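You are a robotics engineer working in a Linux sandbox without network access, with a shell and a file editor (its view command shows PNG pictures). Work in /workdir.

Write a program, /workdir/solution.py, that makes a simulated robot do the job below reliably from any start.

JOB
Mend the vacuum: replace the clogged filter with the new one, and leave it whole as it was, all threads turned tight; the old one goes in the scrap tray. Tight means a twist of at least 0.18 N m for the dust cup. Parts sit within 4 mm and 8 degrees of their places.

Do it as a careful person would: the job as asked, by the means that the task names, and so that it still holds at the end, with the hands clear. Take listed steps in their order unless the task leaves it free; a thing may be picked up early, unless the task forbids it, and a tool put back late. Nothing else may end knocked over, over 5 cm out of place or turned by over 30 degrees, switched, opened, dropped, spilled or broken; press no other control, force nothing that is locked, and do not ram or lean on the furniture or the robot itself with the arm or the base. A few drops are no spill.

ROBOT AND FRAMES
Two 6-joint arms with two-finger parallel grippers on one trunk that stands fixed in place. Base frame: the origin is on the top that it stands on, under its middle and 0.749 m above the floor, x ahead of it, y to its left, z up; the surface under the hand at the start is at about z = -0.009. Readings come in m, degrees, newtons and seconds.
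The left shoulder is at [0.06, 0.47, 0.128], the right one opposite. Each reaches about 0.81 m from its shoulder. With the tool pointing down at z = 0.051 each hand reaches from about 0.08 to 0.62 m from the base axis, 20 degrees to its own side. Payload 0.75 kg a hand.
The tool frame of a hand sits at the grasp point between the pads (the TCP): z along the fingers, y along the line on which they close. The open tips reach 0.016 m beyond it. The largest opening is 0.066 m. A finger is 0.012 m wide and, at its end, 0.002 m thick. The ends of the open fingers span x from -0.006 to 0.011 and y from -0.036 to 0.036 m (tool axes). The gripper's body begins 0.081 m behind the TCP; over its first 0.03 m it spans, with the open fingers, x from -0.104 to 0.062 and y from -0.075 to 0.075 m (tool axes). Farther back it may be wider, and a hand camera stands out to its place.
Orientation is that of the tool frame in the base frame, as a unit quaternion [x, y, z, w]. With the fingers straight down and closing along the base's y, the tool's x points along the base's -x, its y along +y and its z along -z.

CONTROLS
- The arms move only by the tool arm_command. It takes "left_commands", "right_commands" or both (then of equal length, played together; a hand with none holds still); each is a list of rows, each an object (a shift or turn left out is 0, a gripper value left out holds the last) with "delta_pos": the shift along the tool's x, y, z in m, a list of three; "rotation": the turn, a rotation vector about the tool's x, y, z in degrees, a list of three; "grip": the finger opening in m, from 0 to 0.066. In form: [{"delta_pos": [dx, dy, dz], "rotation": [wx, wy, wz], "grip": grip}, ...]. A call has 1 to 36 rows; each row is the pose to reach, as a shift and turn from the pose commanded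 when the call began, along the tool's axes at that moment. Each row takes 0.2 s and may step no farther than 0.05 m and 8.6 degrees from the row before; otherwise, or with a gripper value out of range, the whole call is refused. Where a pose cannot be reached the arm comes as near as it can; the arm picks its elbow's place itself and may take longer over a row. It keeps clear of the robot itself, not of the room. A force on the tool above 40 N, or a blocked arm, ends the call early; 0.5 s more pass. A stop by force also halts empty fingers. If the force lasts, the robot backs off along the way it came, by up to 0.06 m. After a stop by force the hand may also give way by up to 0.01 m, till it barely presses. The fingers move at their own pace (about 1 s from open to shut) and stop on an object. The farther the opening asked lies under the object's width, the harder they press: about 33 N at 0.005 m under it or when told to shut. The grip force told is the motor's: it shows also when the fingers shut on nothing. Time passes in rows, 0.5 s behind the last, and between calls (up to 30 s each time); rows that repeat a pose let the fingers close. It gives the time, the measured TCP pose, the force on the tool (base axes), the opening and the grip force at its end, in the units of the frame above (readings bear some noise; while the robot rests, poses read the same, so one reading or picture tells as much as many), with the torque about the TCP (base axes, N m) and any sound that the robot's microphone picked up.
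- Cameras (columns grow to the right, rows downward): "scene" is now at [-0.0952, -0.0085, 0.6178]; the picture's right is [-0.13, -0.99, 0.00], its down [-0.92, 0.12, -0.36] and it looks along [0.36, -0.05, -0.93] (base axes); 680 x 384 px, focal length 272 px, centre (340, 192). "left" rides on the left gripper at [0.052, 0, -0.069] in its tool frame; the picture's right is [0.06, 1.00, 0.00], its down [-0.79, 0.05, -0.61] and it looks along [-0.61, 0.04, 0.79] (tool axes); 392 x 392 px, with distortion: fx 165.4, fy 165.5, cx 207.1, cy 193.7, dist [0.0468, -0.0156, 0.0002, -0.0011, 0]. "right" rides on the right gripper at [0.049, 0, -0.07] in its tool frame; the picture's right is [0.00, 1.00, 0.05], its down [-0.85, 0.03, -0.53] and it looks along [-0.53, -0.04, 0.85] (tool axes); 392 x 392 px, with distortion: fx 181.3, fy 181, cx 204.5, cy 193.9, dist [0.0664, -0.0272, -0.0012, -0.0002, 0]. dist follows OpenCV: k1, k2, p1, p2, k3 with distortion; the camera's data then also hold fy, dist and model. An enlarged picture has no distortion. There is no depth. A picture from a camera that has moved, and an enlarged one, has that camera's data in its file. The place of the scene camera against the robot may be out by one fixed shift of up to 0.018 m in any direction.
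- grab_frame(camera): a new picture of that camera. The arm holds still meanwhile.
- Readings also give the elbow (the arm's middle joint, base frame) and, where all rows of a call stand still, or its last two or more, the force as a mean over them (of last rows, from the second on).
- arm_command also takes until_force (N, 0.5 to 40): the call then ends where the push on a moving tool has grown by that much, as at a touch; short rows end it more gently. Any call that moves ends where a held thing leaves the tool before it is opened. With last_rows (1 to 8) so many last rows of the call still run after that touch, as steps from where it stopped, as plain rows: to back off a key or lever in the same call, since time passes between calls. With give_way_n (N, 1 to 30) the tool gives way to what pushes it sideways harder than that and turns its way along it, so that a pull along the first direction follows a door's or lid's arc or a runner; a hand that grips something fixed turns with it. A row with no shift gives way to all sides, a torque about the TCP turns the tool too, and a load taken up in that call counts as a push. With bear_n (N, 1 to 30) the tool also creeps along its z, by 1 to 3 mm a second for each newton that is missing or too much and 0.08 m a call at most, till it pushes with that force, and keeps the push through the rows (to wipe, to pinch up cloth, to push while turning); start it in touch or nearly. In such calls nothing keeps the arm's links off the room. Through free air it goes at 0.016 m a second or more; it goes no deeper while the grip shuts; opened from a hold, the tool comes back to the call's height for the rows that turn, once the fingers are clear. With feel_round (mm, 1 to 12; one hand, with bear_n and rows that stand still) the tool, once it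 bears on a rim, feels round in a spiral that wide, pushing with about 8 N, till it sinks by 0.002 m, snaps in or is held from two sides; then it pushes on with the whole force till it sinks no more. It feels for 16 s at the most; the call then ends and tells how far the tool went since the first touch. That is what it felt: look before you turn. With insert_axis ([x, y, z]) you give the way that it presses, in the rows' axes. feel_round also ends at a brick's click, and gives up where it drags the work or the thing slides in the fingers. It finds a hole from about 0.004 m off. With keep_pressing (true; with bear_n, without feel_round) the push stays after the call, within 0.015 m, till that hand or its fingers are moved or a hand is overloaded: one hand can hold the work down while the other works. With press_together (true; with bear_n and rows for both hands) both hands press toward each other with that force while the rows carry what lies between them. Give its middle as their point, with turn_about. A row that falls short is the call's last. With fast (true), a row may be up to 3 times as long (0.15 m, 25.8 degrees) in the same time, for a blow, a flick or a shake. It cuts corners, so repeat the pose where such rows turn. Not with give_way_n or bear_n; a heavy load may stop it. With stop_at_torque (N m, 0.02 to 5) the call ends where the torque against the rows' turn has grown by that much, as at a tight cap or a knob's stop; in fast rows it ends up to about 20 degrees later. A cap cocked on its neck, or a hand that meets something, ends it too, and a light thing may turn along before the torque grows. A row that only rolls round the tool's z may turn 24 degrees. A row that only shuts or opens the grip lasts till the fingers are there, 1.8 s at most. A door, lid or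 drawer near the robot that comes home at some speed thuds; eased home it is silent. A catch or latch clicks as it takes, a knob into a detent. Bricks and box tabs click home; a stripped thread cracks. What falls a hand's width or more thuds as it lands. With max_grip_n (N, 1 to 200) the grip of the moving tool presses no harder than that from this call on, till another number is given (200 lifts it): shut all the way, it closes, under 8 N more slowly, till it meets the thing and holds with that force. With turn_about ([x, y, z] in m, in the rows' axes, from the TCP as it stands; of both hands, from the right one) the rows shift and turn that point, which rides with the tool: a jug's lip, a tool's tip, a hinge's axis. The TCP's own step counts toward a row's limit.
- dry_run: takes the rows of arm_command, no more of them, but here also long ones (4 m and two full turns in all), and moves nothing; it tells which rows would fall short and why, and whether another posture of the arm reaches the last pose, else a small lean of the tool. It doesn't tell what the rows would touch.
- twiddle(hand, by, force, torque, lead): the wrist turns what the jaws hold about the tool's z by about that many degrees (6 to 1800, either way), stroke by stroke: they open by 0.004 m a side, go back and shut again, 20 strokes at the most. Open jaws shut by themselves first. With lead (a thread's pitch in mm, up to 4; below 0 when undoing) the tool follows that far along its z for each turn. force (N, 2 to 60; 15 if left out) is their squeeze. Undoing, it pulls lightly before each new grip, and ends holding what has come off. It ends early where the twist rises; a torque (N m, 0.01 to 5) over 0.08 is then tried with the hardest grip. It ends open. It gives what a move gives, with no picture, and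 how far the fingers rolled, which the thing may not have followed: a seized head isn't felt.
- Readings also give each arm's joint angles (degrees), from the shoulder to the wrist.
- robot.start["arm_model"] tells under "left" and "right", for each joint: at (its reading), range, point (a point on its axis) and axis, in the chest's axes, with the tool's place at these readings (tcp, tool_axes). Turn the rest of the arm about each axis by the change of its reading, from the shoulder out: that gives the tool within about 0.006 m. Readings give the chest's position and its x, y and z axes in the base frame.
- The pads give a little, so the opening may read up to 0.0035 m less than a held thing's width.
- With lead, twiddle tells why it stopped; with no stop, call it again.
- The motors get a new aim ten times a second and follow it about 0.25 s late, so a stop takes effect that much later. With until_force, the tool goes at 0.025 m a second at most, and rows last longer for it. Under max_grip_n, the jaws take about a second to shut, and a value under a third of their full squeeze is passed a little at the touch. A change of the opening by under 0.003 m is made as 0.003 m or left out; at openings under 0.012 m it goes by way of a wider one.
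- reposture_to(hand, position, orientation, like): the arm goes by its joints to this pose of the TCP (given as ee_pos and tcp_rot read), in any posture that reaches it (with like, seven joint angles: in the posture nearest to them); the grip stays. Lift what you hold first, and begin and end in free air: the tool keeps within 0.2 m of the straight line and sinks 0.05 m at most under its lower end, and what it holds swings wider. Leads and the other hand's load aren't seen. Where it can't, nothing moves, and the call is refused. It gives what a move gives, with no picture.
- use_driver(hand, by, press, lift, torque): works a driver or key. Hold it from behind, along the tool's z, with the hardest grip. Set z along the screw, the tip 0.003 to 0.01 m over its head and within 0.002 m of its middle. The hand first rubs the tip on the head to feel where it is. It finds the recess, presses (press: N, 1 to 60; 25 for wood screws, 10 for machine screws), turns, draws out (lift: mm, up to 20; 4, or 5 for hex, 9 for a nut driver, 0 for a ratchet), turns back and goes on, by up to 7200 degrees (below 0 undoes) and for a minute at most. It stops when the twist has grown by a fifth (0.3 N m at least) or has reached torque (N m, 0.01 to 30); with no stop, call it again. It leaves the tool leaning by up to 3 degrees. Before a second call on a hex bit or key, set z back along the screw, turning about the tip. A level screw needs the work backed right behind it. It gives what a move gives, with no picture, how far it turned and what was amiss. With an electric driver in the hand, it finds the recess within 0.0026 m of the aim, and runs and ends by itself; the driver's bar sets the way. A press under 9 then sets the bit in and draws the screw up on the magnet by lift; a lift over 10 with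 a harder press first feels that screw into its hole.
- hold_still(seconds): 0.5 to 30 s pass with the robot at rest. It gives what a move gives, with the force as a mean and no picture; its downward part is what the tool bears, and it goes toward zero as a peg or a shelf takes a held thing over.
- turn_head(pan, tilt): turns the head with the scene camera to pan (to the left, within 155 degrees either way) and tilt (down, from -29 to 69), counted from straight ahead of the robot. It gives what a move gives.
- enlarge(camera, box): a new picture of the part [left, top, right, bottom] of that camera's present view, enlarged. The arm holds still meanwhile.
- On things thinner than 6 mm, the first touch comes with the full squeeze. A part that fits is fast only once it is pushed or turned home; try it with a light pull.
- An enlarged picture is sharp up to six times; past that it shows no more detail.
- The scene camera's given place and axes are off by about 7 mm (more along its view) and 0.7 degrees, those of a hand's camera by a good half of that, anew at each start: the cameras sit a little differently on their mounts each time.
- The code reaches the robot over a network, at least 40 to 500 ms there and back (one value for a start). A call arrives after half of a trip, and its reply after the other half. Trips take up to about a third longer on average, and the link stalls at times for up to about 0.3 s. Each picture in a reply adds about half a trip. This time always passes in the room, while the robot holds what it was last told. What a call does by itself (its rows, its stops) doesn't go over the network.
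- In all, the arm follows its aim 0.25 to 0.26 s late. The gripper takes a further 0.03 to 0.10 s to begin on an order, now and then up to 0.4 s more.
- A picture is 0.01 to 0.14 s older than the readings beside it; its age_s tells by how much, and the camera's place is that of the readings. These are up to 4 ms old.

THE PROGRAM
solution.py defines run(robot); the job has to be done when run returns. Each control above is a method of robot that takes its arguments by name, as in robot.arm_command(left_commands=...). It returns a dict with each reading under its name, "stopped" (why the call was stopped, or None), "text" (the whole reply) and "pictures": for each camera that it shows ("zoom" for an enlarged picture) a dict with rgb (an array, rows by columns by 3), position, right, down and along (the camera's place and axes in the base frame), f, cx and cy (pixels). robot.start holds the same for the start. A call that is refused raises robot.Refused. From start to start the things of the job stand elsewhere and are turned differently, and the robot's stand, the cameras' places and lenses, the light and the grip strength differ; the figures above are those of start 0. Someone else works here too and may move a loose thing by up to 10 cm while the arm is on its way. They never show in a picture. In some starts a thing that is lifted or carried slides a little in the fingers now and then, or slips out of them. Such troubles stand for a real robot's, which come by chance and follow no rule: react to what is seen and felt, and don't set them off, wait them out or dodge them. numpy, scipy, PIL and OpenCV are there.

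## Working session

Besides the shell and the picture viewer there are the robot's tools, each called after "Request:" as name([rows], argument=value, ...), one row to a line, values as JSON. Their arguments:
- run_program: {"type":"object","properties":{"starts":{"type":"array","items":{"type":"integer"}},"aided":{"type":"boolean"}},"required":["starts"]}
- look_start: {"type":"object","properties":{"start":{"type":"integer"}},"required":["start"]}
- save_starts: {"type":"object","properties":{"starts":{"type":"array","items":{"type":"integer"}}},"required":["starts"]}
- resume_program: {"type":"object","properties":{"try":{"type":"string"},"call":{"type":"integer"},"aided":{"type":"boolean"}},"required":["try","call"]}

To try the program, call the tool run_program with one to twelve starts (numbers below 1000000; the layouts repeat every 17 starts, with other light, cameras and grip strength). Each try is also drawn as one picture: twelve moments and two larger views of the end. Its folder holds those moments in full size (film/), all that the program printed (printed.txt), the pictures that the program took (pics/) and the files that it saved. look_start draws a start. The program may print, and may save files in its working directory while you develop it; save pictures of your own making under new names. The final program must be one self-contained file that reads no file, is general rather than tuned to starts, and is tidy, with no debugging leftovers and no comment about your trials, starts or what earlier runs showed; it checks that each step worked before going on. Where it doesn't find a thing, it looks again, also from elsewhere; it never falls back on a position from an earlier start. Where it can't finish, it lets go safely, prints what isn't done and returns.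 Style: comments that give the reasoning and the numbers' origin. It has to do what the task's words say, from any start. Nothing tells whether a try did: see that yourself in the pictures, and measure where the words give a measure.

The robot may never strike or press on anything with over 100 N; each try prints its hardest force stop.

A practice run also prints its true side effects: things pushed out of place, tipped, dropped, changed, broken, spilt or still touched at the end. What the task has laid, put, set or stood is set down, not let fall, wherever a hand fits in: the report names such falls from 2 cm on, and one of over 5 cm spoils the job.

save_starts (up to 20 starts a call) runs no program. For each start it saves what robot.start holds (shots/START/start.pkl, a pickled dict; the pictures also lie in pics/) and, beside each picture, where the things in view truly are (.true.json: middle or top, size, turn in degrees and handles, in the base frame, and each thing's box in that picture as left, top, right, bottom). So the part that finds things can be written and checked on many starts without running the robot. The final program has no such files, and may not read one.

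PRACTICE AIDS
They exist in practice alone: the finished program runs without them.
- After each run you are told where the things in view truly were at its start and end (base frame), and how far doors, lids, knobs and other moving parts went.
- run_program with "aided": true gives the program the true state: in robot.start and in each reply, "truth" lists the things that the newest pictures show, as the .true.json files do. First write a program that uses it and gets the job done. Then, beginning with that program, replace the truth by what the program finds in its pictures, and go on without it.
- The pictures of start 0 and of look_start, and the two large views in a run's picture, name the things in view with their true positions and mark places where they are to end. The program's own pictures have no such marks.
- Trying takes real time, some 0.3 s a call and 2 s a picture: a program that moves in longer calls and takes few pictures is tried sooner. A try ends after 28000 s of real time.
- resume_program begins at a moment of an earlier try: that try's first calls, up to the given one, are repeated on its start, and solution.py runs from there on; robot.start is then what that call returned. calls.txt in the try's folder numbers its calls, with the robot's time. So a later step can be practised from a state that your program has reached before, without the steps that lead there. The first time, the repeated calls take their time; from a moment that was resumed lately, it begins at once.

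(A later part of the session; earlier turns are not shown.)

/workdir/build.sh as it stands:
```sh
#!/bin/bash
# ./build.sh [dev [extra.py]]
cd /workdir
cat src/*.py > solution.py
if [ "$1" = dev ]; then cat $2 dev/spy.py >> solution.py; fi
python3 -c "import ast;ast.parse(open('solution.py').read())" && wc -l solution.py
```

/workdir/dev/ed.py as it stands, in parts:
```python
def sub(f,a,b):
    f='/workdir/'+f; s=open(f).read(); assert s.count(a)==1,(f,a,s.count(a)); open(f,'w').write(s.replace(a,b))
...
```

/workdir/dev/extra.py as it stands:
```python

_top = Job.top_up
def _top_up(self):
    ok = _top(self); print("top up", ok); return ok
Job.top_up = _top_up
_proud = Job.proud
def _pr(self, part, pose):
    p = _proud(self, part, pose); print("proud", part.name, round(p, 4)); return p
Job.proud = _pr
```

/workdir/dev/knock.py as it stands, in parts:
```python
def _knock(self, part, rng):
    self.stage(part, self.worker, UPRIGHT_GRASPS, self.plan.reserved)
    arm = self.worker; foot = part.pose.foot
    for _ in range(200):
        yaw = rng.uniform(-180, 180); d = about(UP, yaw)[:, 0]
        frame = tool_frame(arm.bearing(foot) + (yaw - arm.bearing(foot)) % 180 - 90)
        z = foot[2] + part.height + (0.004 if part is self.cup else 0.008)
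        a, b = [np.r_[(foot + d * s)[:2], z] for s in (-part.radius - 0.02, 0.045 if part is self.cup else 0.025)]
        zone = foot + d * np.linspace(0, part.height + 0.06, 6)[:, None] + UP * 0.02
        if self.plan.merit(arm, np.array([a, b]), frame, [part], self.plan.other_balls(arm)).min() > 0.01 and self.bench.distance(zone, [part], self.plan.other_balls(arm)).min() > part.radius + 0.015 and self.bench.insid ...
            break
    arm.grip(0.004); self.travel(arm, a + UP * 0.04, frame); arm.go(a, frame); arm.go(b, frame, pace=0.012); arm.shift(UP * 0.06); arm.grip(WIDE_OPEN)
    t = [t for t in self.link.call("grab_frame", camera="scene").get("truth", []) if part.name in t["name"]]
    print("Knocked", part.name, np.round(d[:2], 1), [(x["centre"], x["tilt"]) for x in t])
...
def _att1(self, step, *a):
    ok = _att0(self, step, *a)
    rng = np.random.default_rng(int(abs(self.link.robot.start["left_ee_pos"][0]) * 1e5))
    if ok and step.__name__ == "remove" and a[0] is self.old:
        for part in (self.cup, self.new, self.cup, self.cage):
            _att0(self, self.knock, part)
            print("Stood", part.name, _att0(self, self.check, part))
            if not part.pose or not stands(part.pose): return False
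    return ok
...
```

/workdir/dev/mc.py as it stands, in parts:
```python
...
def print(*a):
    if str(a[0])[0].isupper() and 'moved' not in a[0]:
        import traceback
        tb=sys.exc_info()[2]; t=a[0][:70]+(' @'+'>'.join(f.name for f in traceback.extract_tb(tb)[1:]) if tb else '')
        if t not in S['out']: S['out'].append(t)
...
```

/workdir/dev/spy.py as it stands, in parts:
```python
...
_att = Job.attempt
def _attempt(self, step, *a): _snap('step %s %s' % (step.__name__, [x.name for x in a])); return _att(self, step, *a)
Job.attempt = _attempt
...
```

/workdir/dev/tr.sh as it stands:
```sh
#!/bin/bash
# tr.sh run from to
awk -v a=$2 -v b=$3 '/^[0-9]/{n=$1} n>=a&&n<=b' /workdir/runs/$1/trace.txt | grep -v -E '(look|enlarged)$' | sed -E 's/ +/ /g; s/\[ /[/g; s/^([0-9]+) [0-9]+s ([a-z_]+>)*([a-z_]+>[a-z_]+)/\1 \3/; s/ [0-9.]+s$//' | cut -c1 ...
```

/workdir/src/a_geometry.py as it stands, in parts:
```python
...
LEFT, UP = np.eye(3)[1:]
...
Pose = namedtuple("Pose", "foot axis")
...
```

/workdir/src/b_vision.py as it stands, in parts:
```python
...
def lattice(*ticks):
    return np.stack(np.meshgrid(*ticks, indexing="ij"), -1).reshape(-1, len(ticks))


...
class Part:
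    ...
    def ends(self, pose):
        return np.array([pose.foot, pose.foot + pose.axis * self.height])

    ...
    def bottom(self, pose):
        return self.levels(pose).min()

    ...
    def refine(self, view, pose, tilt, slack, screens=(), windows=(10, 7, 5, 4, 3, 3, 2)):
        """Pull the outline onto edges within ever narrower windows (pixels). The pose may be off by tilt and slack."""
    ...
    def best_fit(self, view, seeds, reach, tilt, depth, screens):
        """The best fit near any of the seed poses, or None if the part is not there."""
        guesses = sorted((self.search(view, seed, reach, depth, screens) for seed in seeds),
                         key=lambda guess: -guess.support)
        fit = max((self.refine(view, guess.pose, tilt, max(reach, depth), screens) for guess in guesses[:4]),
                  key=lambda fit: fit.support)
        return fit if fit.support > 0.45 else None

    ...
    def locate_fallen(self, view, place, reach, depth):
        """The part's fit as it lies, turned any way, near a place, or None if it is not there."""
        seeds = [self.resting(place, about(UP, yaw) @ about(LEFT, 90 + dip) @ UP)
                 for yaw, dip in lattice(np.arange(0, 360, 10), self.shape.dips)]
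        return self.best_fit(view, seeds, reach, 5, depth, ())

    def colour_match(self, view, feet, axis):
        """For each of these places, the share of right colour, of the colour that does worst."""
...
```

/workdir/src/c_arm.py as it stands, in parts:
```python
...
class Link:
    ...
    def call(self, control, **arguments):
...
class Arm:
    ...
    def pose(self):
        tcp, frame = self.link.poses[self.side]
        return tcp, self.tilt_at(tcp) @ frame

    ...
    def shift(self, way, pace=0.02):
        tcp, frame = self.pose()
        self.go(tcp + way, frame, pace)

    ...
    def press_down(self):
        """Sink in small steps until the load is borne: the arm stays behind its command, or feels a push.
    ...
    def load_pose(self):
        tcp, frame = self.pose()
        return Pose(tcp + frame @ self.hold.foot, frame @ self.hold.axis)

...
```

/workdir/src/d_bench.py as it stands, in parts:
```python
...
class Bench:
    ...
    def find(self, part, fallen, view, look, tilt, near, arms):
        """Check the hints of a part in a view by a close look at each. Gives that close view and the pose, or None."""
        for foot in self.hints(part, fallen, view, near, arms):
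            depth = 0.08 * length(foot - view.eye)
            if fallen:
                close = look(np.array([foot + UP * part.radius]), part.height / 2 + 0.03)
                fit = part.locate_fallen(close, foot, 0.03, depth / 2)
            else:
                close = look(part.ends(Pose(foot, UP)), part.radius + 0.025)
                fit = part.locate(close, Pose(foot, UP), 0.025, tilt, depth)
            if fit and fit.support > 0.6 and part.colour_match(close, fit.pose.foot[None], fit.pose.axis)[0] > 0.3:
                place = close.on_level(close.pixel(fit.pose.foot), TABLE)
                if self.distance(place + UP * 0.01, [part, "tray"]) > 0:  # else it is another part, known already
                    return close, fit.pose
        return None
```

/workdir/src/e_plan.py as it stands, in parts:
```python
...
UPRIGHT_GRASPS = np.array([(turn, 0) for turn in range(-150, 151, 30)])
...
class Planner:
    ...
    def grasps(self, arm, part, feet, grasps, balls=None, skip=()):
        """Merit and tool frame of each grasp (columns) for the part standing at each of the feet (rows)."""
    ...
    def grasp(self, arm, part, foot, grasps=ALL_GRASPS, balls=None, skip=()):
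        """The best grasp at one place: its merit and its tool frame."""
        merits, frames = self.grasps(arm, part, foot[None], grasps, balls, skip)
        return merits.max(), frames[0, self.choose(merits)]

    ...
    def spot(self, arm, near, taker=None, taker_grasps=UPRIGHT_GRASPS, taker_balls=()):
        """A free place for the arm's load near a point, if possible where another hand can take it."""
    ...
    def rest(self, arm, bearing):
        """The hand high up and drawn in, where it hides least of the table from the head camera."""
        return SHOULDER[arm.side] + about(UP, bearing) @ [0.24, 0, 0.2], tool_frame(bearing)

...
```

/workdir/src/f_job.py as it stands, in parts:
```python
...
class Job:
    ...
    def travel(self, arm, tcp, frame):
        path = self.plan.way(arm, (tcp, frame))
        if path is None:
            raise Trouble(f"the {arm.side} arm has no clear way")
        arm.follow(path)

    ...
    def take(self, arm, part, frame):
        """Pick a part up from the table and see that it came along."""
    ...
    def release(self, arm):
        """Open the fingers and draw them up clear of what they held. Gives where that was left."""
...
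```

Request:
run_program(starts=[324,108,105,318], aided=true)

```text
start 324: the program ran to its end; ended at 723 s after 501 calls; force stops 0; side effects: none; picture: runs/042_start324/film.png
truly, at the start (base frame, m): vacuum body middle [0.204, -0.076, 0.048], turned -118.0 degrees; new filter middle [0.153, -0.208, 0.023], turned 69.0 degrees; steel filter cage middle [0.204, -0.076, 0.12], turned -118.0 degrees; dust cup middle [0.204, -0.076, 0.139], turned -118.0 degrees; clogged filter middle [0.204, -0.076, 0.113], turned -118.0 degrees; scrap tray inside top [0.115, 0.217, 0.003], turned -89.0 degrees; vacuum leaflet middle [0.353, 0.049, 0.129], turned -79.0 degrees; scrap tray middle [0.115, 0.217, 0.012], turned -89.0 degrees
truly, at the end (base frame, m): vacuum body middle [0.079, -0.109, 0.026], turned 95.0 degrees; new filter middle [0.153, -0.208, 0.023], turned 69.0 degrees; steel filter cage middle [0.262, -0.281, 0.022], turned -178.0 degrees; dust cup middle [0.046, -0.167, 0.053], turned 26.0 degrees; clogged filter middle [0.38, -0.302, 0.023], turned 165.0 degrees; scrap tray inside top [0.115, 0.217, 0.003], turned -89.0 degrees; scrap tray middle [0.115, 0.217, 0.012], turned -89.0 degrees; vacuum leaflet middle [0.353, 0.049, 0.129], turned -79.0 degrees
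[156 270s] Trouble: _knock() missing 1 required positional argument: 'rng'.
[166 297s] Trouble: _knock() missing 1 required positional argument: 'rng'.
[170 300s] Trouble: _knock() missing 1 required positional argument: 'rng'.
[174 303s] Trouble: _knock() missing 1 required positional argument: 'rng'.
[178 306s] Trouble: _knock() missing 1 required positional argument: 'rng'.
[182 309s] Trouble: _knock() missing 1 required positional argument: 'rng'.
[184 316s] Stood dust cup True
[184 316s] Trouble: _knock() missing 1 required positional argument: 'rng'.
[190 331s] Trouble: _knock() missing 1 required positional argument: 'rng'.
[194 334s] Trouble: _knock() missing 1 required positional argument: 'rng'.
[198 337s] Trouble: _knock() missing 1 required positional argument: 'rng'.
[202 340s] Trouble: _knock() missing 1 required positional argument: 'rng'.
[206 343s] Trouble: _knock() missing 1 required positional argument: 'rng'.
[211 351s] Stood new filter True
[211 351s] Trouble: _knock() missing 1 required positional argument: 'rng'.
[217 365s] Trouble: _knock() missing 1 required positional argument: 'rng'.
[221 368s] Trouble: _knock() missing 1 required positional argument: 'rng'.
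[225 371s] Trouble: _knock() missing 1 required positional argument: 'rng'.
[229 374s] Trouble: _knock() missing 1 required positional argument: 'rng'.
[233 377s] Trouble: _knock() missing 1 required positional argument: 'rng'.
[235 384s] Stood dust cup True
[235 384s] Trouble: _knock() missing 1 required positional argument: 'rng'.
[241 399s] Trouble: _knock() missing 1 required positional argument: 'rng'.
[245 402s] Trouble: _knock() missing 1 required positional argument: 'rng'.
[249 405s] Trouble: _knock() missing 1 required positional argument: 'rng'.
[253 408s] Trouble: _knock() missing 1 required positional argument: 'rng'.
[257 411s] Trouble: _knock() missing 1 required positional argument: 'rng'.
[259 415s] Stood cage True
[268 434s] Trouble: the vacuum is not where it was.
[381 664s] Trouble: the vacuum is not to be seen.
[410 667s] Trouble: the vacuum is not to be seen.
[439 681s] Trouble: the vacuum is not to be seen.
[468 695s] Trouble: the vacuum is not to be seen.
[497 709s] Trouble: the vacuum is not to be seen.
[501 723s] Not done: fit the new filter; fit the cage; fit the dust cup; turn the dust cup tight; put the clogged filter in the scrap tray; leave the vacuum in its place.

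start 108: the program ran to its end; ended at 864 s after 492 calls; force stops 0; side effects: none; picture: runs/042_start108/film.png
truly, at the start (base frame, m): vacuum body middle [0.215, -0.2, 0.043], turned -71.0 degrees; new filter middle [0.377, -0.047, 0.02], turned -23.0 degrees; steel filter cage middle [0.215, -0.2, 0.113], turned -71.0 degrees; dust cup middle [0.215, -0.2, 0.133], turned 43.0 degrees; clogged filter middle [0.215, -0.2, 0.107], turned -71.0 degrees; scrap tray inside top [0.264, 0.463, -0.001], turned -65.0 degrees; scrap tray middle [0.264, 0.463, 0.009], turned -65.0 degrees
truly, at the end (base frame, m): vacuum body middle [0.211, -0.2, 0.043], turned -72.0 degrees; new filter middle [0.211, -0.2, 0.107], turned -36.0 degrees; steel filter cage middle [0.211, -0.2, 0.113], turned -69.0 degrees; dust cup middle [0.211, -0.2, 0.132], turned 135.0 degrees; clogged filter middle [0.262, 0.457, 0.023], turned -146.0 degrees; scrap tray inside top [0.264, 0.463, -0.001], turned -65.0 degrees; scrap tray middle [0.264, 0.463, 0.009], turned -65.0 degrees
[162 304s] Trouble: _knock() missing 1 required positional argument: 'rng'.
[173 335s] Trouble: _knock() missing 1 required positional argument: 'rng'.
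[177 339s] Trouble: _knock() missing 1 required positional argument: 'rng'.
[181 342s] Trouble: _knock() missing 1 required positional argument: 'rng'.
[185 346s] Trouble: _knock() missing 1 required positional argument: 'rng'.
[189 350s] Trouble: _knock() missing 1 required positional argument: 'rng'.
[191 354s] Stood dust cup True
[191 354s] Trouble: _knock() missing 1 required positional argument: 'rng'.
[197 366s] Trouble: _knock() missing 1 required positional argument: 'rng'.
[201 370s] Trouble: _knock() missing 1 required positional argument: 'rng'.
[205 374s] Trouble: _knock() missing 1 required positional argument: 'rng'.
[209 377s] Trouble: _knock() missing 1 required positional argument: 'rng'.
[213 381s] Trouble: _knock() missing 1 required positional argument: 'rng'.
[218 391s] Stood new filter True
[218 391s] Trouble: _knock() missing 1 required positional argument: 'rng'.
[224 406s] Trouble: _knock() missing 1 required positional argument: 'rng'.
[228 410s] Trouble: _knock() missing 1 required positional argument: 'rng'.
[232 413s] Trouble: _knock() missing 1 required positional argument: 'rng'.
[236 417s] Trouble: _knock() missing 1 required positional argument: 'rng'.
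[240 420s] Trouble: _knock() missing 1 required positional argument: 'rng'.
[243 424s] Stood dust cup True
[243 424s] Trouble: _knock() missing 1 required positional argument: 'rng'.
[249 438s] Trouble: _knock() missing 1 required positional argument: 'rng'.
[253 441s] Trouble: _knock() missing 1 required positional argument: 'rng'.
[257 445s] Trouble: _knock() missing 1 required positional argument: 'rng'.
[261 448s] Trouble: _knock() missing 1 required positional argument: 'rng'.
[265 452s] Trouble: _knock() missing 1 required positional argument: 'rng'.
[267 458s] Stood cage True

start 105: the program ran to its end; ended at 806 s after 512 calls; force stops 0; side effects: none; picture: runs/042_start105/film.png
truly, at the start (base frame, m): vacuum body middle [0.316, -0.107, 0.041], turned -144.0 degrees; new filter middle [0.491, -0.3, 0.016], turned 160.0 degrees; steel filter cage middle [0.316, -0.107, 0.113], turned -144.0 degrees; dust cup middle [0.316, -0.107, 0.131], turned -144.0 degrees; clogged filter middle [0.316, -0.107, 0.106], turned -144.0 degrees; scrap tray inside top [0.198, 0.318, -0.005], turned -126.0 degrees; vacuum leaflet middle [0.529, 0.063, 0.124], turned -91.0 degrees; scrap tray middle [0.198, 0.318, 0.005], turned -126.0 degrees
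truly, at the end (base frame, m): vacuum body middle [0.319, -0.108, 0.041], turned -143.0 degrees; new filter middle [0.32, -0.109, 0.106], turned -139.0 degrees; steel filter cage middle [0.319, -0.109, 0.113], turned -170.0 degrees; dust cup middle [0.319, -0.108, 0.131], turned -161.0 degrees; clogged filter middle [0.197, 0.316, 0.02], turned -139.0 degrees; scrap tray inside top [0.199, 0.317, -0.005], turned -126.0 degrees; scrap tray middle [0.199, 0.317, 0.005], turned -126.0 degrees
[176 290s] Trouble: _knock() missing 1 required positional argument: 'rng'.
[186 321s] Trouble: _knock() missing 1 required positional argument: 'rng'.
[190 324s] Trouble: _knock() missing 1 required positional argument: 'rng'.
[194 328s] Trouble: _knock() missing 1 required positional argument: 'rng'.
[198 331s] Trouble: _knock() missing 1 required positional argument: 'rng'.
[202 334s] Trouble: _knock() missing 1 required positional argument: 'rng'.
[205 338s] Stood dust cup True
[205 338s] Trouble: _knock() missing 1 required positional argument: 'rng'.
[211 352s] Trouble: _knock() missing 1 required positional argument: 'rng'.
[215 355s] Trouble: _knock() missing 1 required positional argument: 'rng'.
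[219 358s] Trouble: _knock() missing 1 required positional argument: 'rng'.
[223 361s] Trouble: _knock() missing 1 required positional argument: 'rng'.
[227 364s] Trouble: _knock() missing 1 required positional argument: 'rng'.
[229 369s] Stood new filter True
[229 369s] Trouble: _knock() missing 1 required positional argument: 'rng'.
[235 383s] Trouble: _knock() missing 1 required positional argument: 'rng'.
[239 386s] Trouble: _knock() missing 1 required positional argument: 'rng'.
[243 389s] Trouble: _knock() missing 1 required positional argument: 'rng'.
[247 392s] Trouble: _knock() missing 1 required positional argument: 'rng'.
[251 395s] Trouble: _knock() missing 1 required positional argument: 'rng'.
[254 400s] Stood dust cup True
[254 400s] Trouble: _knock() missing 1 required positional argument: 'rng'.
[260 413s] Trouble: _knock() missing 1 required positional argument: 'rng'.
[264 416s] Trouble: _knock() missing 1 required positional argument: 'rng'.
[268 419s] Trouble: _knock() missing 1 required positional argument: 'rng'.
[272 422s] Trouble: _knock() missing 1 required positional argument: 'rng'.
[276 426s] Trouble: _knock() missing 1 required positional argument: 'rng'.
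[279 431s] Stood cage True

start 318: the program ran to its end; ended at 1047 s after 603 calls; force stops 0; side effects: none; picture: runs/042_start318/film.png
truly, at the start (base frame, m): vacuum body middle [0.1, -0.079, 0.039], turned -136.0 degrees; new filter middle [0.079, -0.186, 0.018], turned -82.0 degrees; steel filter cage middle [0.1, -0.079, 0.103], turned -136.0 degrees; dust cup middle [0.1, -0.079, 0.12], turned -35.0 degrees; scrap tray inside top [0.215, 0.225, 0.0], turned -131.0 degrees; vacuum leaflet middle [0.345, -0.17, 0.125], turned -131.0 degrees; scrap tray middle [0.215, 0.225, 0.009], turned -131.0 degrees
truly, at the end (base frame, m): vacuum body middle [0.1, -0.078, 0.039], turned -139.0 degrees; new filter middle [0.101, -0.078, 0.096], turned -119.0 degrees; steel filter cage middle [0.101, -0.077, 0.103], turned -125.0 degrees; dust cup middle [0.1, -0.078, 0.119], turned -127.0 degrees; clogged filter middle [0.221, 0.219, 0.021], turned -74.0 degrees; scrap tray inside top [0.217, 0.224, 0.0], turned -131.0 degrees; vacuum leaflet middle [0.345, -0.17, 0.125], turned -131.0 degrees; scrap tray middle [0.217, 0.224, 0.009], turned -131.0 degrees
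[199 352s] Trouble: _knock() missing 1 required positional argument: 'rng'.
[209 384s] Trouble: _knock() missing 1 required positional argument: 'rng'.
[213 388s] Trouble: _knock() missing 1 required positional argument: 'rng'.
[217 392s] Trouble: _knock() missing 1 required positional argument: 'rng'.
[221 396s] Trouble: _knock() missing 1 required positional argument: 'rng'.
[225 399s] Trouble: _knock() missing 1 required positional argument: 'rng'.
[228 404s] Stood dust cup True
[228 404s] Trouble: _knock() missing 1 required positional argument: 'rng'.
[234 417s] Trouble: _knock() missing 1 required positional argument: 'rng'.
[238 421s] Trouble: _knock() missing 1 required positional argument: 'rng'.
[242 425s] Trouble: _knock() missing 1 required positional argument: 'rng'.
[246 429s] Trouble: _knock() missing 1 required positional argument: 'rng'.
[250 433s] Trouble: _knock() missing 1 required positional argument: 'rng'.
[253 438s] Trouble: the new filter is not where it was.
[291 497s] Stood new filter True
[291 497s] Trouble: _knock() missing 1 required positional argument: 'rng'.
[297 511s] Trouble: _knock() missing 1 required positional argument: 'rng'.
[301 515s] Trouble: _knock() missing 1 required positional argument: 'rng'.
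[305 519s] Trouble: _knock() missing 1 required positional argument: 'rng'.
[309 523s] Trouble: _knock() missing 1 required positional argument: 'rng'.
[313 527s] Trouble: _knock() missing 1 required positional argument: 'rng'.
[315 531s] Stood dust cup True
[315 531s] Trouble: _knock() missing 1 required positional argument: 'rng'.
[321 544s] Trouble: _knock() missing 1 required positional argument: 'rng'.
[325 548s] Trouble: _knock() missing 1 required positional argument: 'rng'.
[329 552s] Trouble: _knock() missing 1 required positional argument: 'rng'.
[333 556s] Trouble: _knock() missing 1 required positional argument: 'rng'.
[337 560s] Trouble: _knock() missing 1 required positional argument: 'rng'.
[340 566s] Stood cage True
```

```bash
cd /workdir; dev/tr.sh 042_start324 256 276 260; grep -n "{body" runs/042_start324/trace.txt | sed -E 's/^[0-9]+:([0-9]+ [0-9]+s [a-z_>]+).*(\{body[^}]*\}).*/\1 \2/'; sed -i 's/_att0(self, self.knock, part)/_att0(self, self.knock, part, rng)/' dev/knock.py; sed -i 's/\[x.name for x in a\]/[getattr(x, "name", "") for x in a]/' dev/spy.py
```

```text
256 relax>reposture r [300.6 -469.6 328.5] F[-2 2 -5] T0.02 w65.9 g0
257 recover>grip r [300.6 -469.6 328.5] F[-2 1 -5] T-0.02 w65.9 g0
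## Trouble: _knock() missing 1 required positional argument: 'rng'.
258 hover>travel r [258.7 -278.3 91.5] F[0 2 5] T0.05 w65.9 g0
 fit cage: q0.85 foot [266.6 -274. -5.1] d [7.2 5.6 -5.7] ax [-8. -6.4]
## Stood cage True
260 rest>travel r [299.7 -470.6 329. ] F[-8 2 -10] T0.0 w65.9 g0
261 hold_body>travel l [116.9 236. 328. ] F[1 -2 -3] T-0.05 w65.9 g0
262 hold_body>reposture l [174.2 7.7 178.7] F[2 -1 7] T-0.07 w65.9 g0
263 hold_body>go l [175.2 8.5 117.9] F[0 -2 6] T0.02 w65.9 g0
 fit vacuum: q0.97 foot [171.2 -89.1 -2.8] d [-24.8 -10.5 -3.2] ax [-1.9 -2.5]
265 settle>go l [150.3 -6.2 70.4] F[-2 9 6] T0.09 w65.9 g0 {body [79 -109 26] t90 y95.0} {dust cup [46 -167 53] t0 y26.0}
 fit vacuum: NONE
 fit vacuum: NONE
## RAISED in install>inspect>hold_body>sight
## Trouble: the vacuum is not where it was.
269 relax>reposture r [299.5 -470.7 329.1] F[2 0 1] T0.01 w65.9 g0
270 recover>grip r [299.5 -470.7 329.1] F[2 0 0] T0.0 w65.9 g0
271 let_go>grip l [150.3 -6.2 70.5] F[-2 10 6] T0.08 w65.9 g0
272 let_go>go l [132.9 81. 68.4] F[1 -10 -9] T0.07 w65.9 g0
273 let_go>go l [132.9 81.5 167.4] F[0 0 -12] T0.02 w65.9 g0
274 let_go>reposture l [105.2 232.2 322.6] F[0 -1 -9] T-0.07 w65.9 g0
275 rest>travel l [266.8 351.7 328.6] F[0 0 -8] T0.04 w65.9 g0
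276 search>overview
1 1s look_round {body [204 -76  48] t0 y-118.0}
40 49s remove>grasp_outermost>inspect>hold_body>grip {body [201 -76  48] t0 y-119.0}
265 434s install>inspect>hold_body>settle>go {body [  79 -109   26] t90 y95.0}
```

```bash
cd /workdir; grep -n "self.knock" dev/knock.py; grep -n "getattr(x" dev/spy.py | cut -c1-120; ./build.sh dev dev/knock.py
```

```text
32:            _att0(self, self.knock, part, rng)
79:def _attempt(self, step, *a): _snap('step %s %s' % (step.__name__, [getattr(x, "name", "") for x in a])); return _att
2069 solution.py
```

Request:
run_program(starts=[108,105,106], aided=true)

```text
start 108: the program ran to its end; ended at 1117 s after 616 calls; force stops 0; side effects: none; picture: runs/043_start108/film.png
truly, at the start (base frame, m): vacuum body middle [0.215, -0.2, 0.043], turned -71.0 degrees; new filter middle [0.377, -0.047, 0.02], turned -23.0 degrees; steel filter cage middle [0.215, -0.2, 0.113], turned -71.0 degrees; dust cup middle [0.215, -0.2, 0.133], turned 43.0 degrees; clogged filter middle [0.215, -0.2, 0.107], turned -71.0 degrees; scrap tray inside top [0.264, 0.463, -0.001], turned -65.0 degrees; scrap tray middle [0.264, 0.463, 0.009], turned -65.0 degrees
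truly, at the end (base frame, m): vacuum body middle [0.211, -0.2, 0.043], turned -72.0 degrees; new filter middle [0.212, -0.2, 0.107], turned -5.0 degrees; steel filter cage middle [0.213, -0.201, 0.113], turned 175.0 degrees; dust cup middle [0.211, -0.2, 0.132], turned -132.0 degrees; clogged filter middle [0.263, 0.456, 0.023], turned -147.0 degrees; scrap tray inside top [0.264, 0.463, -0.001], turned -65.0 degrees; scrap tray middle [0.264, 0.463, 0.009], turned -65.0 degrees
[164 315s] Knocked dust cup [1. 0.] [([0.388, -0.273, 0.023], 90)]
[167 319s] Trouble: the dust cup is not where it was.
[233 421s] Stood dust cup True
[241 441s] Knocked new filter [-1.  -0.3] [([0.338, -0.056, 0.02], 0)]
[247 446s] Stood new filter True
[255 467s] Knocked dust cup [0.4 0.9] [([0.367, -0.188, 0.026], 114)]
[259 471s] Trouble: the dust cup is not where it was.
[342 613s] Stood dust cup True
[349 631s] Knocked cage [ 0.8 -0.6] [([0.105, -0.287, 0.018], 0)]
[357 639s] Stood cage True
[579 1040s] Trouble: the clogged filter is not where it was.

start 105: the program ran to its end; ended at 1037 s after 643 calls; force stops 0; side effects: none; picture: runs/043_start105/film.png
truly, at the start (base frame, m): vacuum body middle [0.316, -0.107, 0.041], turned -144.0 degrees; new filter middle [0.491, -0.3, 0.016], turned 160.0 degrees; steel filter cage middle [0.316, -0.107, 0.113], turned -144.0 degrees; dust cup middle [0.316, -0.107, 0.131], turned -144.0 degrees; clogged filter middle [0.316, -0.107, 0.106], turned -144.0 degrees; scrap tray inside top [0.198, 0.318, -0.005], turned -126.0 degrees; vacuum leaflet middle [0.529, 0.063, 0.124], turned -91.0 degrees; scrap tray middle [0.198, 0.318, 0.005], turned -126.0 degrees
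truly, at the end (base frame, m): vacuum body middle [0.324, -0.106, 0.041], turned -141.0 degrees; new filter middle [0.325, -0.105, 0.106], turned -29.0 degrees; steel filter cage middle [0.324, -0.105, 0.113], turned -144.0 degrees; dust cup middle [0.324, -0.106, 0.131], turned -161.0 degrees; clogged filter middle [0.197, 0.316, 0.02], turned -138.0 degrees; scrap tray inside top [0.199, 0.317, -0.005], turned -126.0 degrees; scrap tray middle [0.199, 0.317, 0.005], turned -126.0 degrees
[176 300s] Knocked dust cup [-0.1 -1. ] [([0.327, -0.319, 0.019], 90)]
[179 303s] Trouble: the dust cup is not where it was.
[247 401s] Stood dust cup True
[254 418s] Knocked new filter [-0.1  1. ] [([0.491, -0.256, 0.016], 0)]
[262 426s] Stood new filter True
[270 446s] Knocked dust cup [ 0.5 -0.8] [([0.374, -0.325, 0.019], 90)]
[274 448s] Trouble: the dust cup is not where it was.
[338 530s] Stood dust cup True
[345 545s] Knocked cage [-1.  -0.3] [([0.135, -0.218, 0.015], 0)]
[355 554s] Stood cage True
[460 700s] Trouble: the dust cup has been moved.

start 106: the program ran to its end; ended at 1351 s after 647 calls; force stops 0; side effects: none; picture: runs/043_start106/film.png
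truly, at the start (base frame, m): vacuum body middle [0.232, -0.108, 0.047], turned -89.0 degrees; new filter middle [0.371, 0.039, 0.023], turned 118.0 degrees; steel filter cage middle [0.232, -0.108, 0.118], turned -89.0 degrees; dust cup middle [0.232, -0.108, 0.137], turned -11.0 degrees; clogged filter middle [0.232, -0.108, 0.111], turned -89.0 degrees; scrap tray inside top [0.301, 0.373, 0.003], turned -76.0 degrees; vacuum leaflet middle [0.524, 0.115, 0.129], turned -80.0 degrees; scrap tray middle [0.301, 0.373, 0.013], turned -76.0 degrees
truly, at the end (base frame, m): vacuum body middle [0.232, -0.11, 0.047], turned -89.0 degrees; new filter middle [0.233, -0.11, 0.111], turned 166.0 degrees; steel filter cage middle [0.233, -0.109, 0.118], turned -82.0 degrees; dust cup middle [0.232, -0.11, 0.137], turned -83.0 degrees; clogged filter middle [0.3, 0.367, 0.027], turned 27.0 degrees; scrap tray inside top [0.302, 0.373, 0.003], turned -76.0 degrees; scrap tray middle [0.302, 0.373, 0.013], turned -76.0 degrees
[195 343s] Knocked dust cup [ 0.2 -1. ] [([0.257, -0.3, 0.026], 90)]
[198 346s] Trouble: the dust cup is not where it was.
[261 445s] Stood dust cup True
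[268 461s] Knocked new filter [-0.5 -0.9] [([0.374, -0.165, 0.023], 0)]
[274 470s] Stood new filter True
[281 485s] Knocked dust cup [ 0.6 -0.8] [([0.321, -0.314, 0.03], 114)]
[284 487s] Trouble: the dust cup is not where it was.
[427 983s] Stood dust cup True
[434 999s] Knocked cage [ 0.1 -1. ] [([0.106, -0.247, 0.022], 0)]
[440 1006s] Stood cage True
```

```bash
cd /workdir; dev/tr.sh 043_start108 268 342 200 | grep -v "NONE" | tail -75
```

```text
 fit dust cup: q0.88 foot [353. -234.9 44.9] d [-60.6 -50.9 23.8] ax [20.5 48.4]
294 hover>travel r [369.9 -190.8 114.4] F[-10 -7 -1] T0.03 w66.0 g0
 fit dust cup: q0.81 foot [351.2 -233.7 48.6] d [-1.2 0.9 3. ] ax [19.8 48.4]
297 clasp>settle r [369.2 -189.5 114.9] F[-8 -6 -2] T-0.07 w66.0 g0
298 clasp>settle r [369.3 -190.6 114.3] F[-5 -4 0] T-0.07 w66.0 g0
299 clasp>go r [367.7 -190.8 70.2] F[2 0 5] T0.09 w66.0 g0
 fit dust cup: q0.85 foot [350.8 -233.9 49.4] d [-0.4 -0.2 0.9] ax [20.3 48.2]
301 clasp>go r [368.8 -191.1 28.4] F[2 1 6] T0.09 w66.0 g0
 fit dust cup: q0.94 foot [350.4 -233.9 49.1] d [-0.5 0. -0.3] ax [20.8 48. ]
304 clasp>grip r [368. -191.1 27.6] F[-5 -2 3] T-0.08 w51.1 g25
305 shift>go r [368.6 -191.4 56.1] F[0 1 -8] T-0.07 w51.1 g25 {dust cup [368 -189 54] t114 y99.0}
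 fit dust cup: q0.96 foot [350.3 -233.8 78. ] d [-0.4 0.2 0.3] ax [20.4 48. ]
307 bring>travel r [359.6 -240.6 50.3] F[11 4 -5] T0.22 w51.1 g25 {dust cup [351 -235 47] t90 y157.0}
 fit dust cup: q0.97 foot [339.4 -287.5 51.6] d [0. 0.2 0. ] ax [22.4 52.7]
309 set_down>go r [361.3 -240.6 30. ] F[0 0 5] T0.14 w51.1 g25 {dust cup [352 -234 27] t90 y157.0}
310 press_down>go r [361.9 -241.8 26.2] F[-2 0 4] T0.01 w51.1 g25 {dust cup [352 -236 23] t90 y157.0}
311 set_down>press_down r [362.5 -241.5 25.6] F[0 1 5] T0.11 w51.1 g25
312 set_down>press_down r [363.4 -240.8 25.5] F[-2 -2 11] T0.16 w51.1 g25
313 release>grip r [363.4 -240.6 25.6] F[-1 1 1] T-0.21 w66.0 g0 {dust cup [361 -237 23] t90 y-23.0}
314 release>go r [363.5 -240.1 87. ] F[0 0 -8] T-0.21 w66.0 g0 {dust cup [357 -236 23] t90 y157.0}
 fit dust cup: q0.80 foot [348.5 -288.7 27.7] d [5.5 -0.9 1.2] ax [22.1 52.9]
316 rest>travel r [299.5 -470.5 328.3] F[2 -1 -5] T0.0 w66.0 g0
317 hover>travel r [368.6 -241.4 98.8] F[-12 -12 -1] T0.0 w66.0 g0
 fit dust cup: q0.76 foot [328.3 -286.8 18.7] d [-20.3 1.8 -8.9] ax [21.2 53.2]
319 hover>go r [346.8 -238.5 80.3] F[11 11 -3] T-0.01 w66.0 g0
 fit dust cup: q0.70 foot [328.8 -286.4 18.5] d [0.5 0.4 -0.2] ax [21.3 53.2]
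321 clasp>go r [347.6 -238.7 18.5] F[3 2 5] T-0.01 w66.0 g0
 fit dust cup: q0.65 foot [331.2 -286.7 19.4] d [2.4 -0.3 0.8] ax [21.9 53. ]
324 settle>go r [350.7 -238.7 19.6] F[-10 -10 1] T-0.05 w66.0 g0
325 clasp>grip r [351.8 -238.9 19.7] F[-7 -6 3] T-0.02 w52.0 g25
326 shift>go r [352.5 -238.4 48. ] F[0 -1 -8] T-0.03 w52.0 g24 {dust cup [359 -235 51] t90 y158.0}
 fit dust cup: q0.59 foot [333.3 -286.5 48.1] d [1.2 -0.2 0.6] ax [22.2 52.8]
 fit dust cup: q0.70 foot [333.5 -286.4 48.1] d [1.1 -0.5 6.9] ax [21.6 53.1]
328 bring>travel r [341.1 -280.1 71.8] F[11 2 -4] T0.23 w51.3 g23 {dust cup [331 -281 66] t6 y-92.0}
 fit dust cup: q0.69 foot [341.1 -282.6 19.9] d [-0.3 -1. -0.4] ax [0.4 0.8]
 fit dust cup: q0.71 foot [340.8 -282.7 19.9] d [-0.1 -7.3 -0.6] ax [1. 0.8]
330 set_down>go r [341.6 -279.7 55.3] F[0 -2 13] T0.06 w51.3 g23 {dust cup [331 -280 51] t5 y-92.0}
331 press_down>go r [342.6 -279.1 55.2] F[0 -3 10] T0.2 w51.3 g23 {dust cup [332 -279 50] t4 y-92.0}
332 set_down>press_down r [343.2 -278.8 55.1] F[-1 -4 15] T0.2 w51.3 g24
333 release>grip r [343.1 -279.8 50.8] F[3 0 6] T0.05 w66.0 g0 {dust cup [329 -279 49] t0 y-92.0}
334 release>go r [343.4 -280.6 143.4] F[1 0 -8] T-0.25 w66.0 g0
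 fit dust cup: q0.83 foot [349.6 -278. 2.9] d [4.8 1.9 -0.4] ax [-4.8 -0.7]
337 hover>travel r [337.4 -279.2 153.5] F[10 5 3] T0.02 w66.0 g0
 fit dust cup: q0.64 foot [318.3 -281. -5.7] d [-19.4 -1.3 -8.6] ax [0.1 0.1]
 fit dust cup: q0.87 foot [312.9 -282.8 -5.5] d [-24.8 -3. -8.3] ax [4.8 1.7]
341 hover>go r [325.7 -277.5 134.7] F[0 0 5] T0.01 w66.0 g0
 fit dust cup: q0.70 foot [326.2 -276.2 -6.2] d [-0.2 1.8 0.8] ax [-0.1 -0.5]
## Stood dust cup True
```

```bash
cd /workdir; dev/tr.sh 043_start106 284 427 170 | grep -v "NONE" | grep -E "fit|##|lookouts|cup" | head -60
```

```text
## RAISED in hover>sight
## Trouble: the dust cup is not where it was.
 fit dust cup: q0.88 foot [284.2 -289.4 48. ] d [-85.7 22.6 26.7] ax [41.3 -31.6]
 fit dust cup: q0.88 foot [283.9 -289.2 48.5] d [-54. 6.8 27.2] ax [41.2 -31.6]
 fit dust cup: q0.89 foot [284.2 -289.3 48.1] d [-109.8 50.7 26.8] ax [41.3 -31.6]
340 lookouts>travel r [219.8 -290.8 328.2] F[-2 2 4] T-0.07 w65.9 g0
 fit dust cup: q0.86 foot [283.6 -287.5 47.1] d [-82.3 32.5 25.8] ax [40. -33.5]
 fit dust cup: q0.86 foot [284.5 -283.1 50.2] d [0.9 4.4 3.1] ax [40.6 -32.7]
 fit dust cup: q0.89 foot [284.1 -283.4 50.5] d [-0.4 -0.3 0.3] ax [40.6 -32.7]
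 fit dust cup: q0.91 foot [283.7 -283.5 50.9] d [-0.4 -0.1 0.4] ax [40.7 -32.7]
 fit dust cup: q0.97 foot [283.1 -283.9 50.9] d [-0.6 -0.3 0. ] ax [40.8 -32.5]
379 clasp>grip r [319.7 -313.1 29.9] F[-1 1 4] T0.03 w51.7 g33 {dust cup [320 -314 29] t112 y-149.0}
380 shift>go r [320. -312.4 58.4] F[1 1 -10] T0.18 w51.7 g32 {dust cup [320 -314 58] t113 y-149.0}
 fit dust cup: q0.33 foot [284.8 -282.5 79.7] d [0.4 -0.3 0.1] ax [39.7 -33.7]
 fit dust cup: q0.96 foot [282.1 -282.6 78.1] d [-0.6 -1.9 4.4] ax [41. -33.1]
383 bring>travel r [279.1 -279.4 53.4] F[5 10 -4] T-0.31 w51.7 g33 {dust cup [282 -281 54] t90 y-77.0}
 fit dust cup: q0.97 foot [228.4 -290.5 52.7] d [-0.1 -0.1 -0.2] ax [56. 11.9]
385 set_down>go r [280.1 -279.1 33.8] F[-1 2 5] T-0.26 w51.7 g33 {dust cup [283 -281 34] t89 y-77.0}
386 press_down>go r [279.9 -279.4 31.7] F[0 -1 5] T-0.2 w51.7 g33 {dust cup [283 -281 32] t89 y-77.0}
387 set_down>press_down r [280.5 -278.8 30.2] F[0 0 5] T-0.26 w51.7 g34 {dust cup [284 -280 30] t89 y-77.0}
388 set_down>press_down r [280.5 -279.2 27.6] F[1 1 5] T-0.26 w51.7 g33 {dust cup [284 -281 28] t89 y-77.0}
389 set_down>press_down r [281.1 -278.3 25.7] F[-3 0 7] T-0.24 w51.7 g33 {dust cup [284 -280 26] t90 y-77.0}
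 fit dust cup: q0.86 foot [231.7 -286.2 25.7] d [0.4 2.4 1.2] ax [56.1 11.6]
 fit dust cup: q0.68 foot [231.9 -292.2 23. ] d [0.2 -6.1 -2.7] ax [56.2 11.1]
 fit dust cup: q0.66 foot [232.2 -292.1 23.2] d [0.3 0.1 0.1] ax [56.2 11.1]
 fit dust cup: q0.65 foot [231.9 -290.8 24.3] d [-0.4 1.2 1.1] ax [56.2 11.1]
406 shift>go r [282.3 -280.8 53.3] F[1 1 -8] T-0.06 w51.7 g33 {dust cup [286 -279 55] t89 y-77.0}
 fit dust cup: q0.75 foot [232.6 -290.9 52.9] d [-0.7 0.4 -0.4] ax [56.1 11.4]
408 bring>travel r [240. -279.8 75.9] F[1 11 -4] T-0.27 w51.7 g33 {dust cup [239 -281 80] t2 y-60.0}
 fit dust cup: q0.74 foot [239.1 -280. 25.1] d [0. -0.1 -0.2] ax [0.5 0.3]
411 set_down>go r [239.4 -279. 55.7] F[0 1 6] T-0.21 w51.7 g33 {dust cup [239 -281 60] t1 y-60.0}
412 press_down>go r [239.2 -278.6 53.8] F[2 0 5] T-0.3 w51.7 g33 {dust cup [239 -280 58] t1 y-60.0}
413 set_down>press_down r [239.2 -278.2 51.1] F[1 2 6] T-0.28 w51.7 g33 {dust cup [239 -280 55] t1 y-60.0}
414 set_down>press_down r [238.6 -277.7 49.1] F[1 1 7] T-0.18 w51.7 g33 {dust cup [238 -279 53] t1 y-60.0}
 fit dust cup: q0.87 foot [240.2 -273.4 -2.3] d [0.7 3. -0.6] ax [-0.2 -1.8]
 fit dust cup: q0.68 foot [239.1 -284. -3.9] d [-0.5 -6.2 -1.6] ax [-0.2 0.9]
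 fit dust cup: q0.64 foot [239.1 -281.9 -4. ] d [0.5 -0.2 -0. ] ax [-0.2 0.1]
 fit dust cup: q0.80 foot [238.1 -283.5 -3.9] d [-0.5 -1.8 0.1] ax [0.6 1.5]
 fit dust cup: q0.75 foot [239.9 -279.2 -3.8] d [0.1 0.6 0.1] ax [0. -0.2]
## Stood dust cup True
```

```bash
cd /workdir; python - <<'E'
exec(open('/workdir/dev/ed.py').read())
f='src/b_vision.py'
sub(f,'''        return self.best_fit(view, seeds, reach, 5, depth, ())
''','''        fit = self.best_fit(view, seeds, reach, 5, depth, ())
        if not fit:
            return None
        # Its outline may fit nearly as well end for end, so the colours have a say.
        flipped = self.refine(view, Pose(self.ends(fit.pose)[1], -fit.pose.axis), 5, 0.005)
        return max(fit, flipped, key=lambda fit: fit.support + 0.2 * self.colour_share(view, fit.pose))

    def colour_share(self, view, pose):
        return self.colour_match(view, pose.foot[None], pose.axis)[0]
''')
f='src/d_bench.py'
sub(f,'''            if fit and fit.support > 0.6 and part.colour_match(close, fit.pose.foot[None], fit.pose.axis)[0] > 0.3:
''','''            # A fallen part may have turned its colours away, but then its outline has to fit all the better.
            if fit and fit.support > (0.6 if part.colour_share(close, fit.pose) > 0.3 else 0.8 if fallen else np.inf):
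''')
f='dev/knock.py'
sub(f,'''    for _ in range(200):
''','''    if part is not self.cup:
        self.take(arm, part, self.plan.grasp(arm, part, foot, UPRIGHT_GRASPS)[1])
        place = self.plan.spot(arm, foot)[0]
        G = lattice(np.arange(-150, 151, 15), [40]); m, fr = self.plan.grasps(arm, part, place[None], G); k = np.argmax((m[0] > 0.005) + rng.uniform(0, .5, len(G)))
        self.travel(arm, np.r_[place[:2], arm.table + 0.07], fr[0, k]); arm.shift(UP * (arm.table + 0.006 - part.bottom(arm.load_pose()))); arm.press_down()
        part.pose = Pose(np.r_[self.release(arm).foot[:2], arm.table], UP); self.rest(arm)
        t = [t for t in self.link.call("grab_frame", camera="scene").get("truth", []) if part.name in t["name"]]
        return print("Knocked", part.name, G[k], [(x["centre"], x["tilt"]) for x in t])
    for _ in range(200):
''')
sub(f,"(self.cup, self.new, self.cup, self.cage)","(self.new, self.cage, self.cup, self.cage)")
E
./build.sh dev dev/knock.py
```

```text
2086 solution.py
```

Request:
run_program(starts=[110,96,85,115], aided=true)

```text
start 110: the program did not end by itself; ended at 677 s after 406 calls; force stops 0; side effects: none; picture: runs/044_start110/film.png
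truly, at the start (base frame, m): vacuum body middle [0.136, -0.286, 0.035], turned -172.0 degrees; new filter middle [0.166, 0.082, 0.013], turned -111.0 degrees; steel filter cage middle [0.136, -0.286, 0.102], turned -172.0 degrees; dust cup middle [0.136, -0.286, 0.119], turned -172.0 degrees; scrap tray inside top [0.313, 0.34, -0.006], turned -109.0 degrees; scrap tray middle [0.313, 0.34, 0.004], turned -109.0 degrees
truly, at the end (base frame, m): vacuum body middle [0.156, -0.234, 0.035], turned -171.0 degrees; new filter middle [0.353, -0.249, 0.013], turned 123.0 degrees; steel filter cage middle [0.339, -0.369, 0.009], turned -180.0 degrees; dust cup middle [0.221, -0.345, 0.04], turned 88.0 degrees; clogged filter middle [0.304, -0.01, 0.013], turned 154.0 degrees; scrap tray inside top [0.313, 0.34, -0.006], turned -109.0 degrees; scrap tray middle [0.313, 0.34, 0.004], turned -109.0 degrees
[266 458s] Knocked new filter [135  40] [([0.322, -0.265, 0.006], 91)]
[270 463s] Trouble: the new filter is not where it was.
[367 605s] Stood new filter True
[392 650s] Knocked cage [75 40] [([0.339, -0.369, 0.009], 90)]
[399 660s] Trouble: the cage is not where it was.

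start 96: the program ran to its end; ended at 1035 s after 519 calls; force stops 0; side effects: none; picture: runs/044_start96/film.png
truly, at the start (base frame, m): vacuum body middle [0.306, -0.255, 0.04], turned -122.0 degrees; new filter middle [0.286, -0.068, 0.017], turned -24.0 degrees; steel filter cage middle [0.306, -0.255, 0.108], turned -122.0 degrees; dust cup middle [0.306, -0.255, 0.126], turned -45.0 degrees; clogged filter middle [0.306, -0.255, 0.101], turned -122.0 degrees; scrap tray inside top [0.258, 0.075, -0.003], turned 166.0 degrees
truly, at the end (base frame, m): vacuum body middle [0.186, -0.193, 0.04], turned -123.0 degrees; new filter middle [0.428, -0.286, 0.017], turned 101.0 degrees; steel filter cage middle [0.35, -0.186, 0.013], turned -72.0 degrees; dust cup middle [0.287, -0.337, 0.02], turned 72.0 degrees; clogged filter middle [0.339, -0.018, 0.017], turned -105.0 degrees; scrap tray inside top [0.258, 0.075, -0.003], turned 166.0 degrees
[224 464s] Knocked new filter [-30  40] [([0.403, -0.133, 0.009], 91)]
[227 472s] Trouble: the new filter is not where it was.
[296 602s] Stood new filter True
[315 650s] Knocked cage [150  40] [([0.35, -0.186, 0.013], 90)]
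[326 667s] Stood cage True
[333 689s] Knocked dust cup [ 1.  -0.1] [([0.287, -0.337, 0.02], 90)]
[336 694s] Trouble: the dust cup is not where it was.
[372 758s] Trouble: the dust cup is not where it was.
[408 819s] Trouble: the dust cup is not where it was.
[443 881s] Trouble: the dust cup is not where it was.
[478 942s] Trouble: the dust cup is not where it was.
[513 1003s] Trouble: the dust cup is not where it was.
[513 1003s] Stood dust cup False
[519 1035s] Not done: take the clogged filter off; fit the new filter; fit the cage; fit the dust cup; turn the dust cup tight; put the clogged filter in the scrap tray; leave the vacuum in its place.

start 85: the program ran to its end; ended at 1002 s after 534 calls; force stops 0; side effects: none; picture: runs/044_start85/film.png
truly, at the start (base frame, m): vacuum body middle [0.078, 0.271, 0.038], turned 139.0 degrees; new filter middle [0.064, 0.133, 0.015], turned -154.0 degrees; steel filter cage middle [0.078, 0.271, 0.108], turned 139.0 degrees; dust cup middle [0.078, 0.271, 0.127], turned -139.0 degrees; clogged filter middle [0.078, 0.271, 0.101], turned 139.0 degrees; scrap tray inside top [0.081, -0.281, -0.005], turned 94.0 degrees; scrap tray middle [0.081, -0.281, 0.005], turned 94.0 degrees
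truly, at the end (base frame, m): vacuum body middle [0.153, 0.103, 0.038], turned 140.0 degrees; new filter middle [0.011, 0.209, 0.015], turned -53.0 degrees; steel filter cage middle [0.164, 0.204, 0.013], turned 179.0 degrees; dust cup middle [0.302, 0.191, 0.018], turned 42.0 degrees; clogged filter middle [0.314, 0.018, 0.015], turned -150.0 degrees; scrap tray inside top [0.081, -0.281, -0.005], turned 94.0 degrees; scrap tray middle [0.081, -0.281, 0.005], turned 94.0 degrees
[239 458s] Knocked new filter [90 40] [([-0.008, 0.196, 0.007], 91)]
[243 468s] Trouble: the new filter is not where it was.
[310 593s] Stood new filter True
[332 648s] Knocked cage [-120   40] [([0.334, 0.132, 0.011], 90)]
[342 668s] Stood cage True
[349 688s] Knocked dust cup [ 0.5 -0.9] [([0.261, 0.157, 0.018], 90)]
[352 693s] Trouble: the dust cup is not where it was.
[387 745s] Trouble: the dust cup is not where it was.
[423 804s] Trouble: the dust cup is not where it was.
[458 863s] Trouble: the dust cup is not where it was.
[493 922s] Trouble: the dust cup is not where it was.
[528 980s] Trouble: the dust cup is not where it was.
[528 980s] Stood dust cup False
[534 1002s] Not done: take the clogged filter off; fit the new filter; fit the cage; fit the dust cup; turn the dust cup tight; put the clogged filter in the scrap tray; leave the vacuum in its place.

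start 115: the program did not end by itself; ended at 1161 s after 542 calls; force stops 1, the hardest at 48 N; side effects: none; picture: runs/044_start115/film.png
truly, at the start (base frame, m): vacuum body middle [0.317, -0.322, 0.039], turned -59.0 degrees; new filter middle [0.235, -0.501, 0.016], turned -126.0 degrees; steel filter cage middle [0.317, -0.322, 0.105], turned -59.0 degrees; dust cup middle [0.317, -0.322, 0.123], turned 53.0 degrees; clogged filter middle [0.317, -0.322, 0.098], turned -59.0 degrees; scrap tray inside top [0.109, 0.276, -0.003], turned -134.0 degrees; scrap tray middle [0.109, 0.276, 0.007], turned -134.0 degrees
truly, at the end (base frame, m): vacuum body middle [0.299, -0.182, 0.039], turned -59.0 degrees; new filter middle [0.269, -0.472, 0.016], turned 118.0 degrees; steel filter cage middle [0.434, -0.289, 0.012], turned 9.0 degrees; dust cup middle [0.308, -0.317, 0.044], turned 95.0 degrees; clogged filter middle [0.063, -0.098, 0.016], turned -79.0 degrees; scrap tray inside top [0.109, 0.276, -0.003], turned -134.0 degrees; scrap tray middle [0.109, 0.276, 0.007], turned -134.0 degrees
[213 461s] Knocked new filter [-105   40] [([0.276, -0.481, 0.009], 91)]
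[216 466s] Trouble: the new filter is not where it was.
[321 676s] Stood new filter True
[338 721s] Knocked cage [120  40] [([0.427, -0.298, 0.012], 90)]
[341 727s] Trouble: the cage is not where it was.
[389 818s] Trouble: the fingers did not shut on the cage.
[431 910s] Stood cage True
[439 936s] Knocked dust cup [-0.9  0.4] [([0.249, -0.289, 0.019], 90)]
[443 940s] Trouble: the dust cup is not where it was.
[506 1065s] Stood dust cup True
[527 1122s] Knocked cage [75 40] [([0.434, -0.289, 0.012], 90)]
[535 1137s] Trouble: the cage is not where it was.
```

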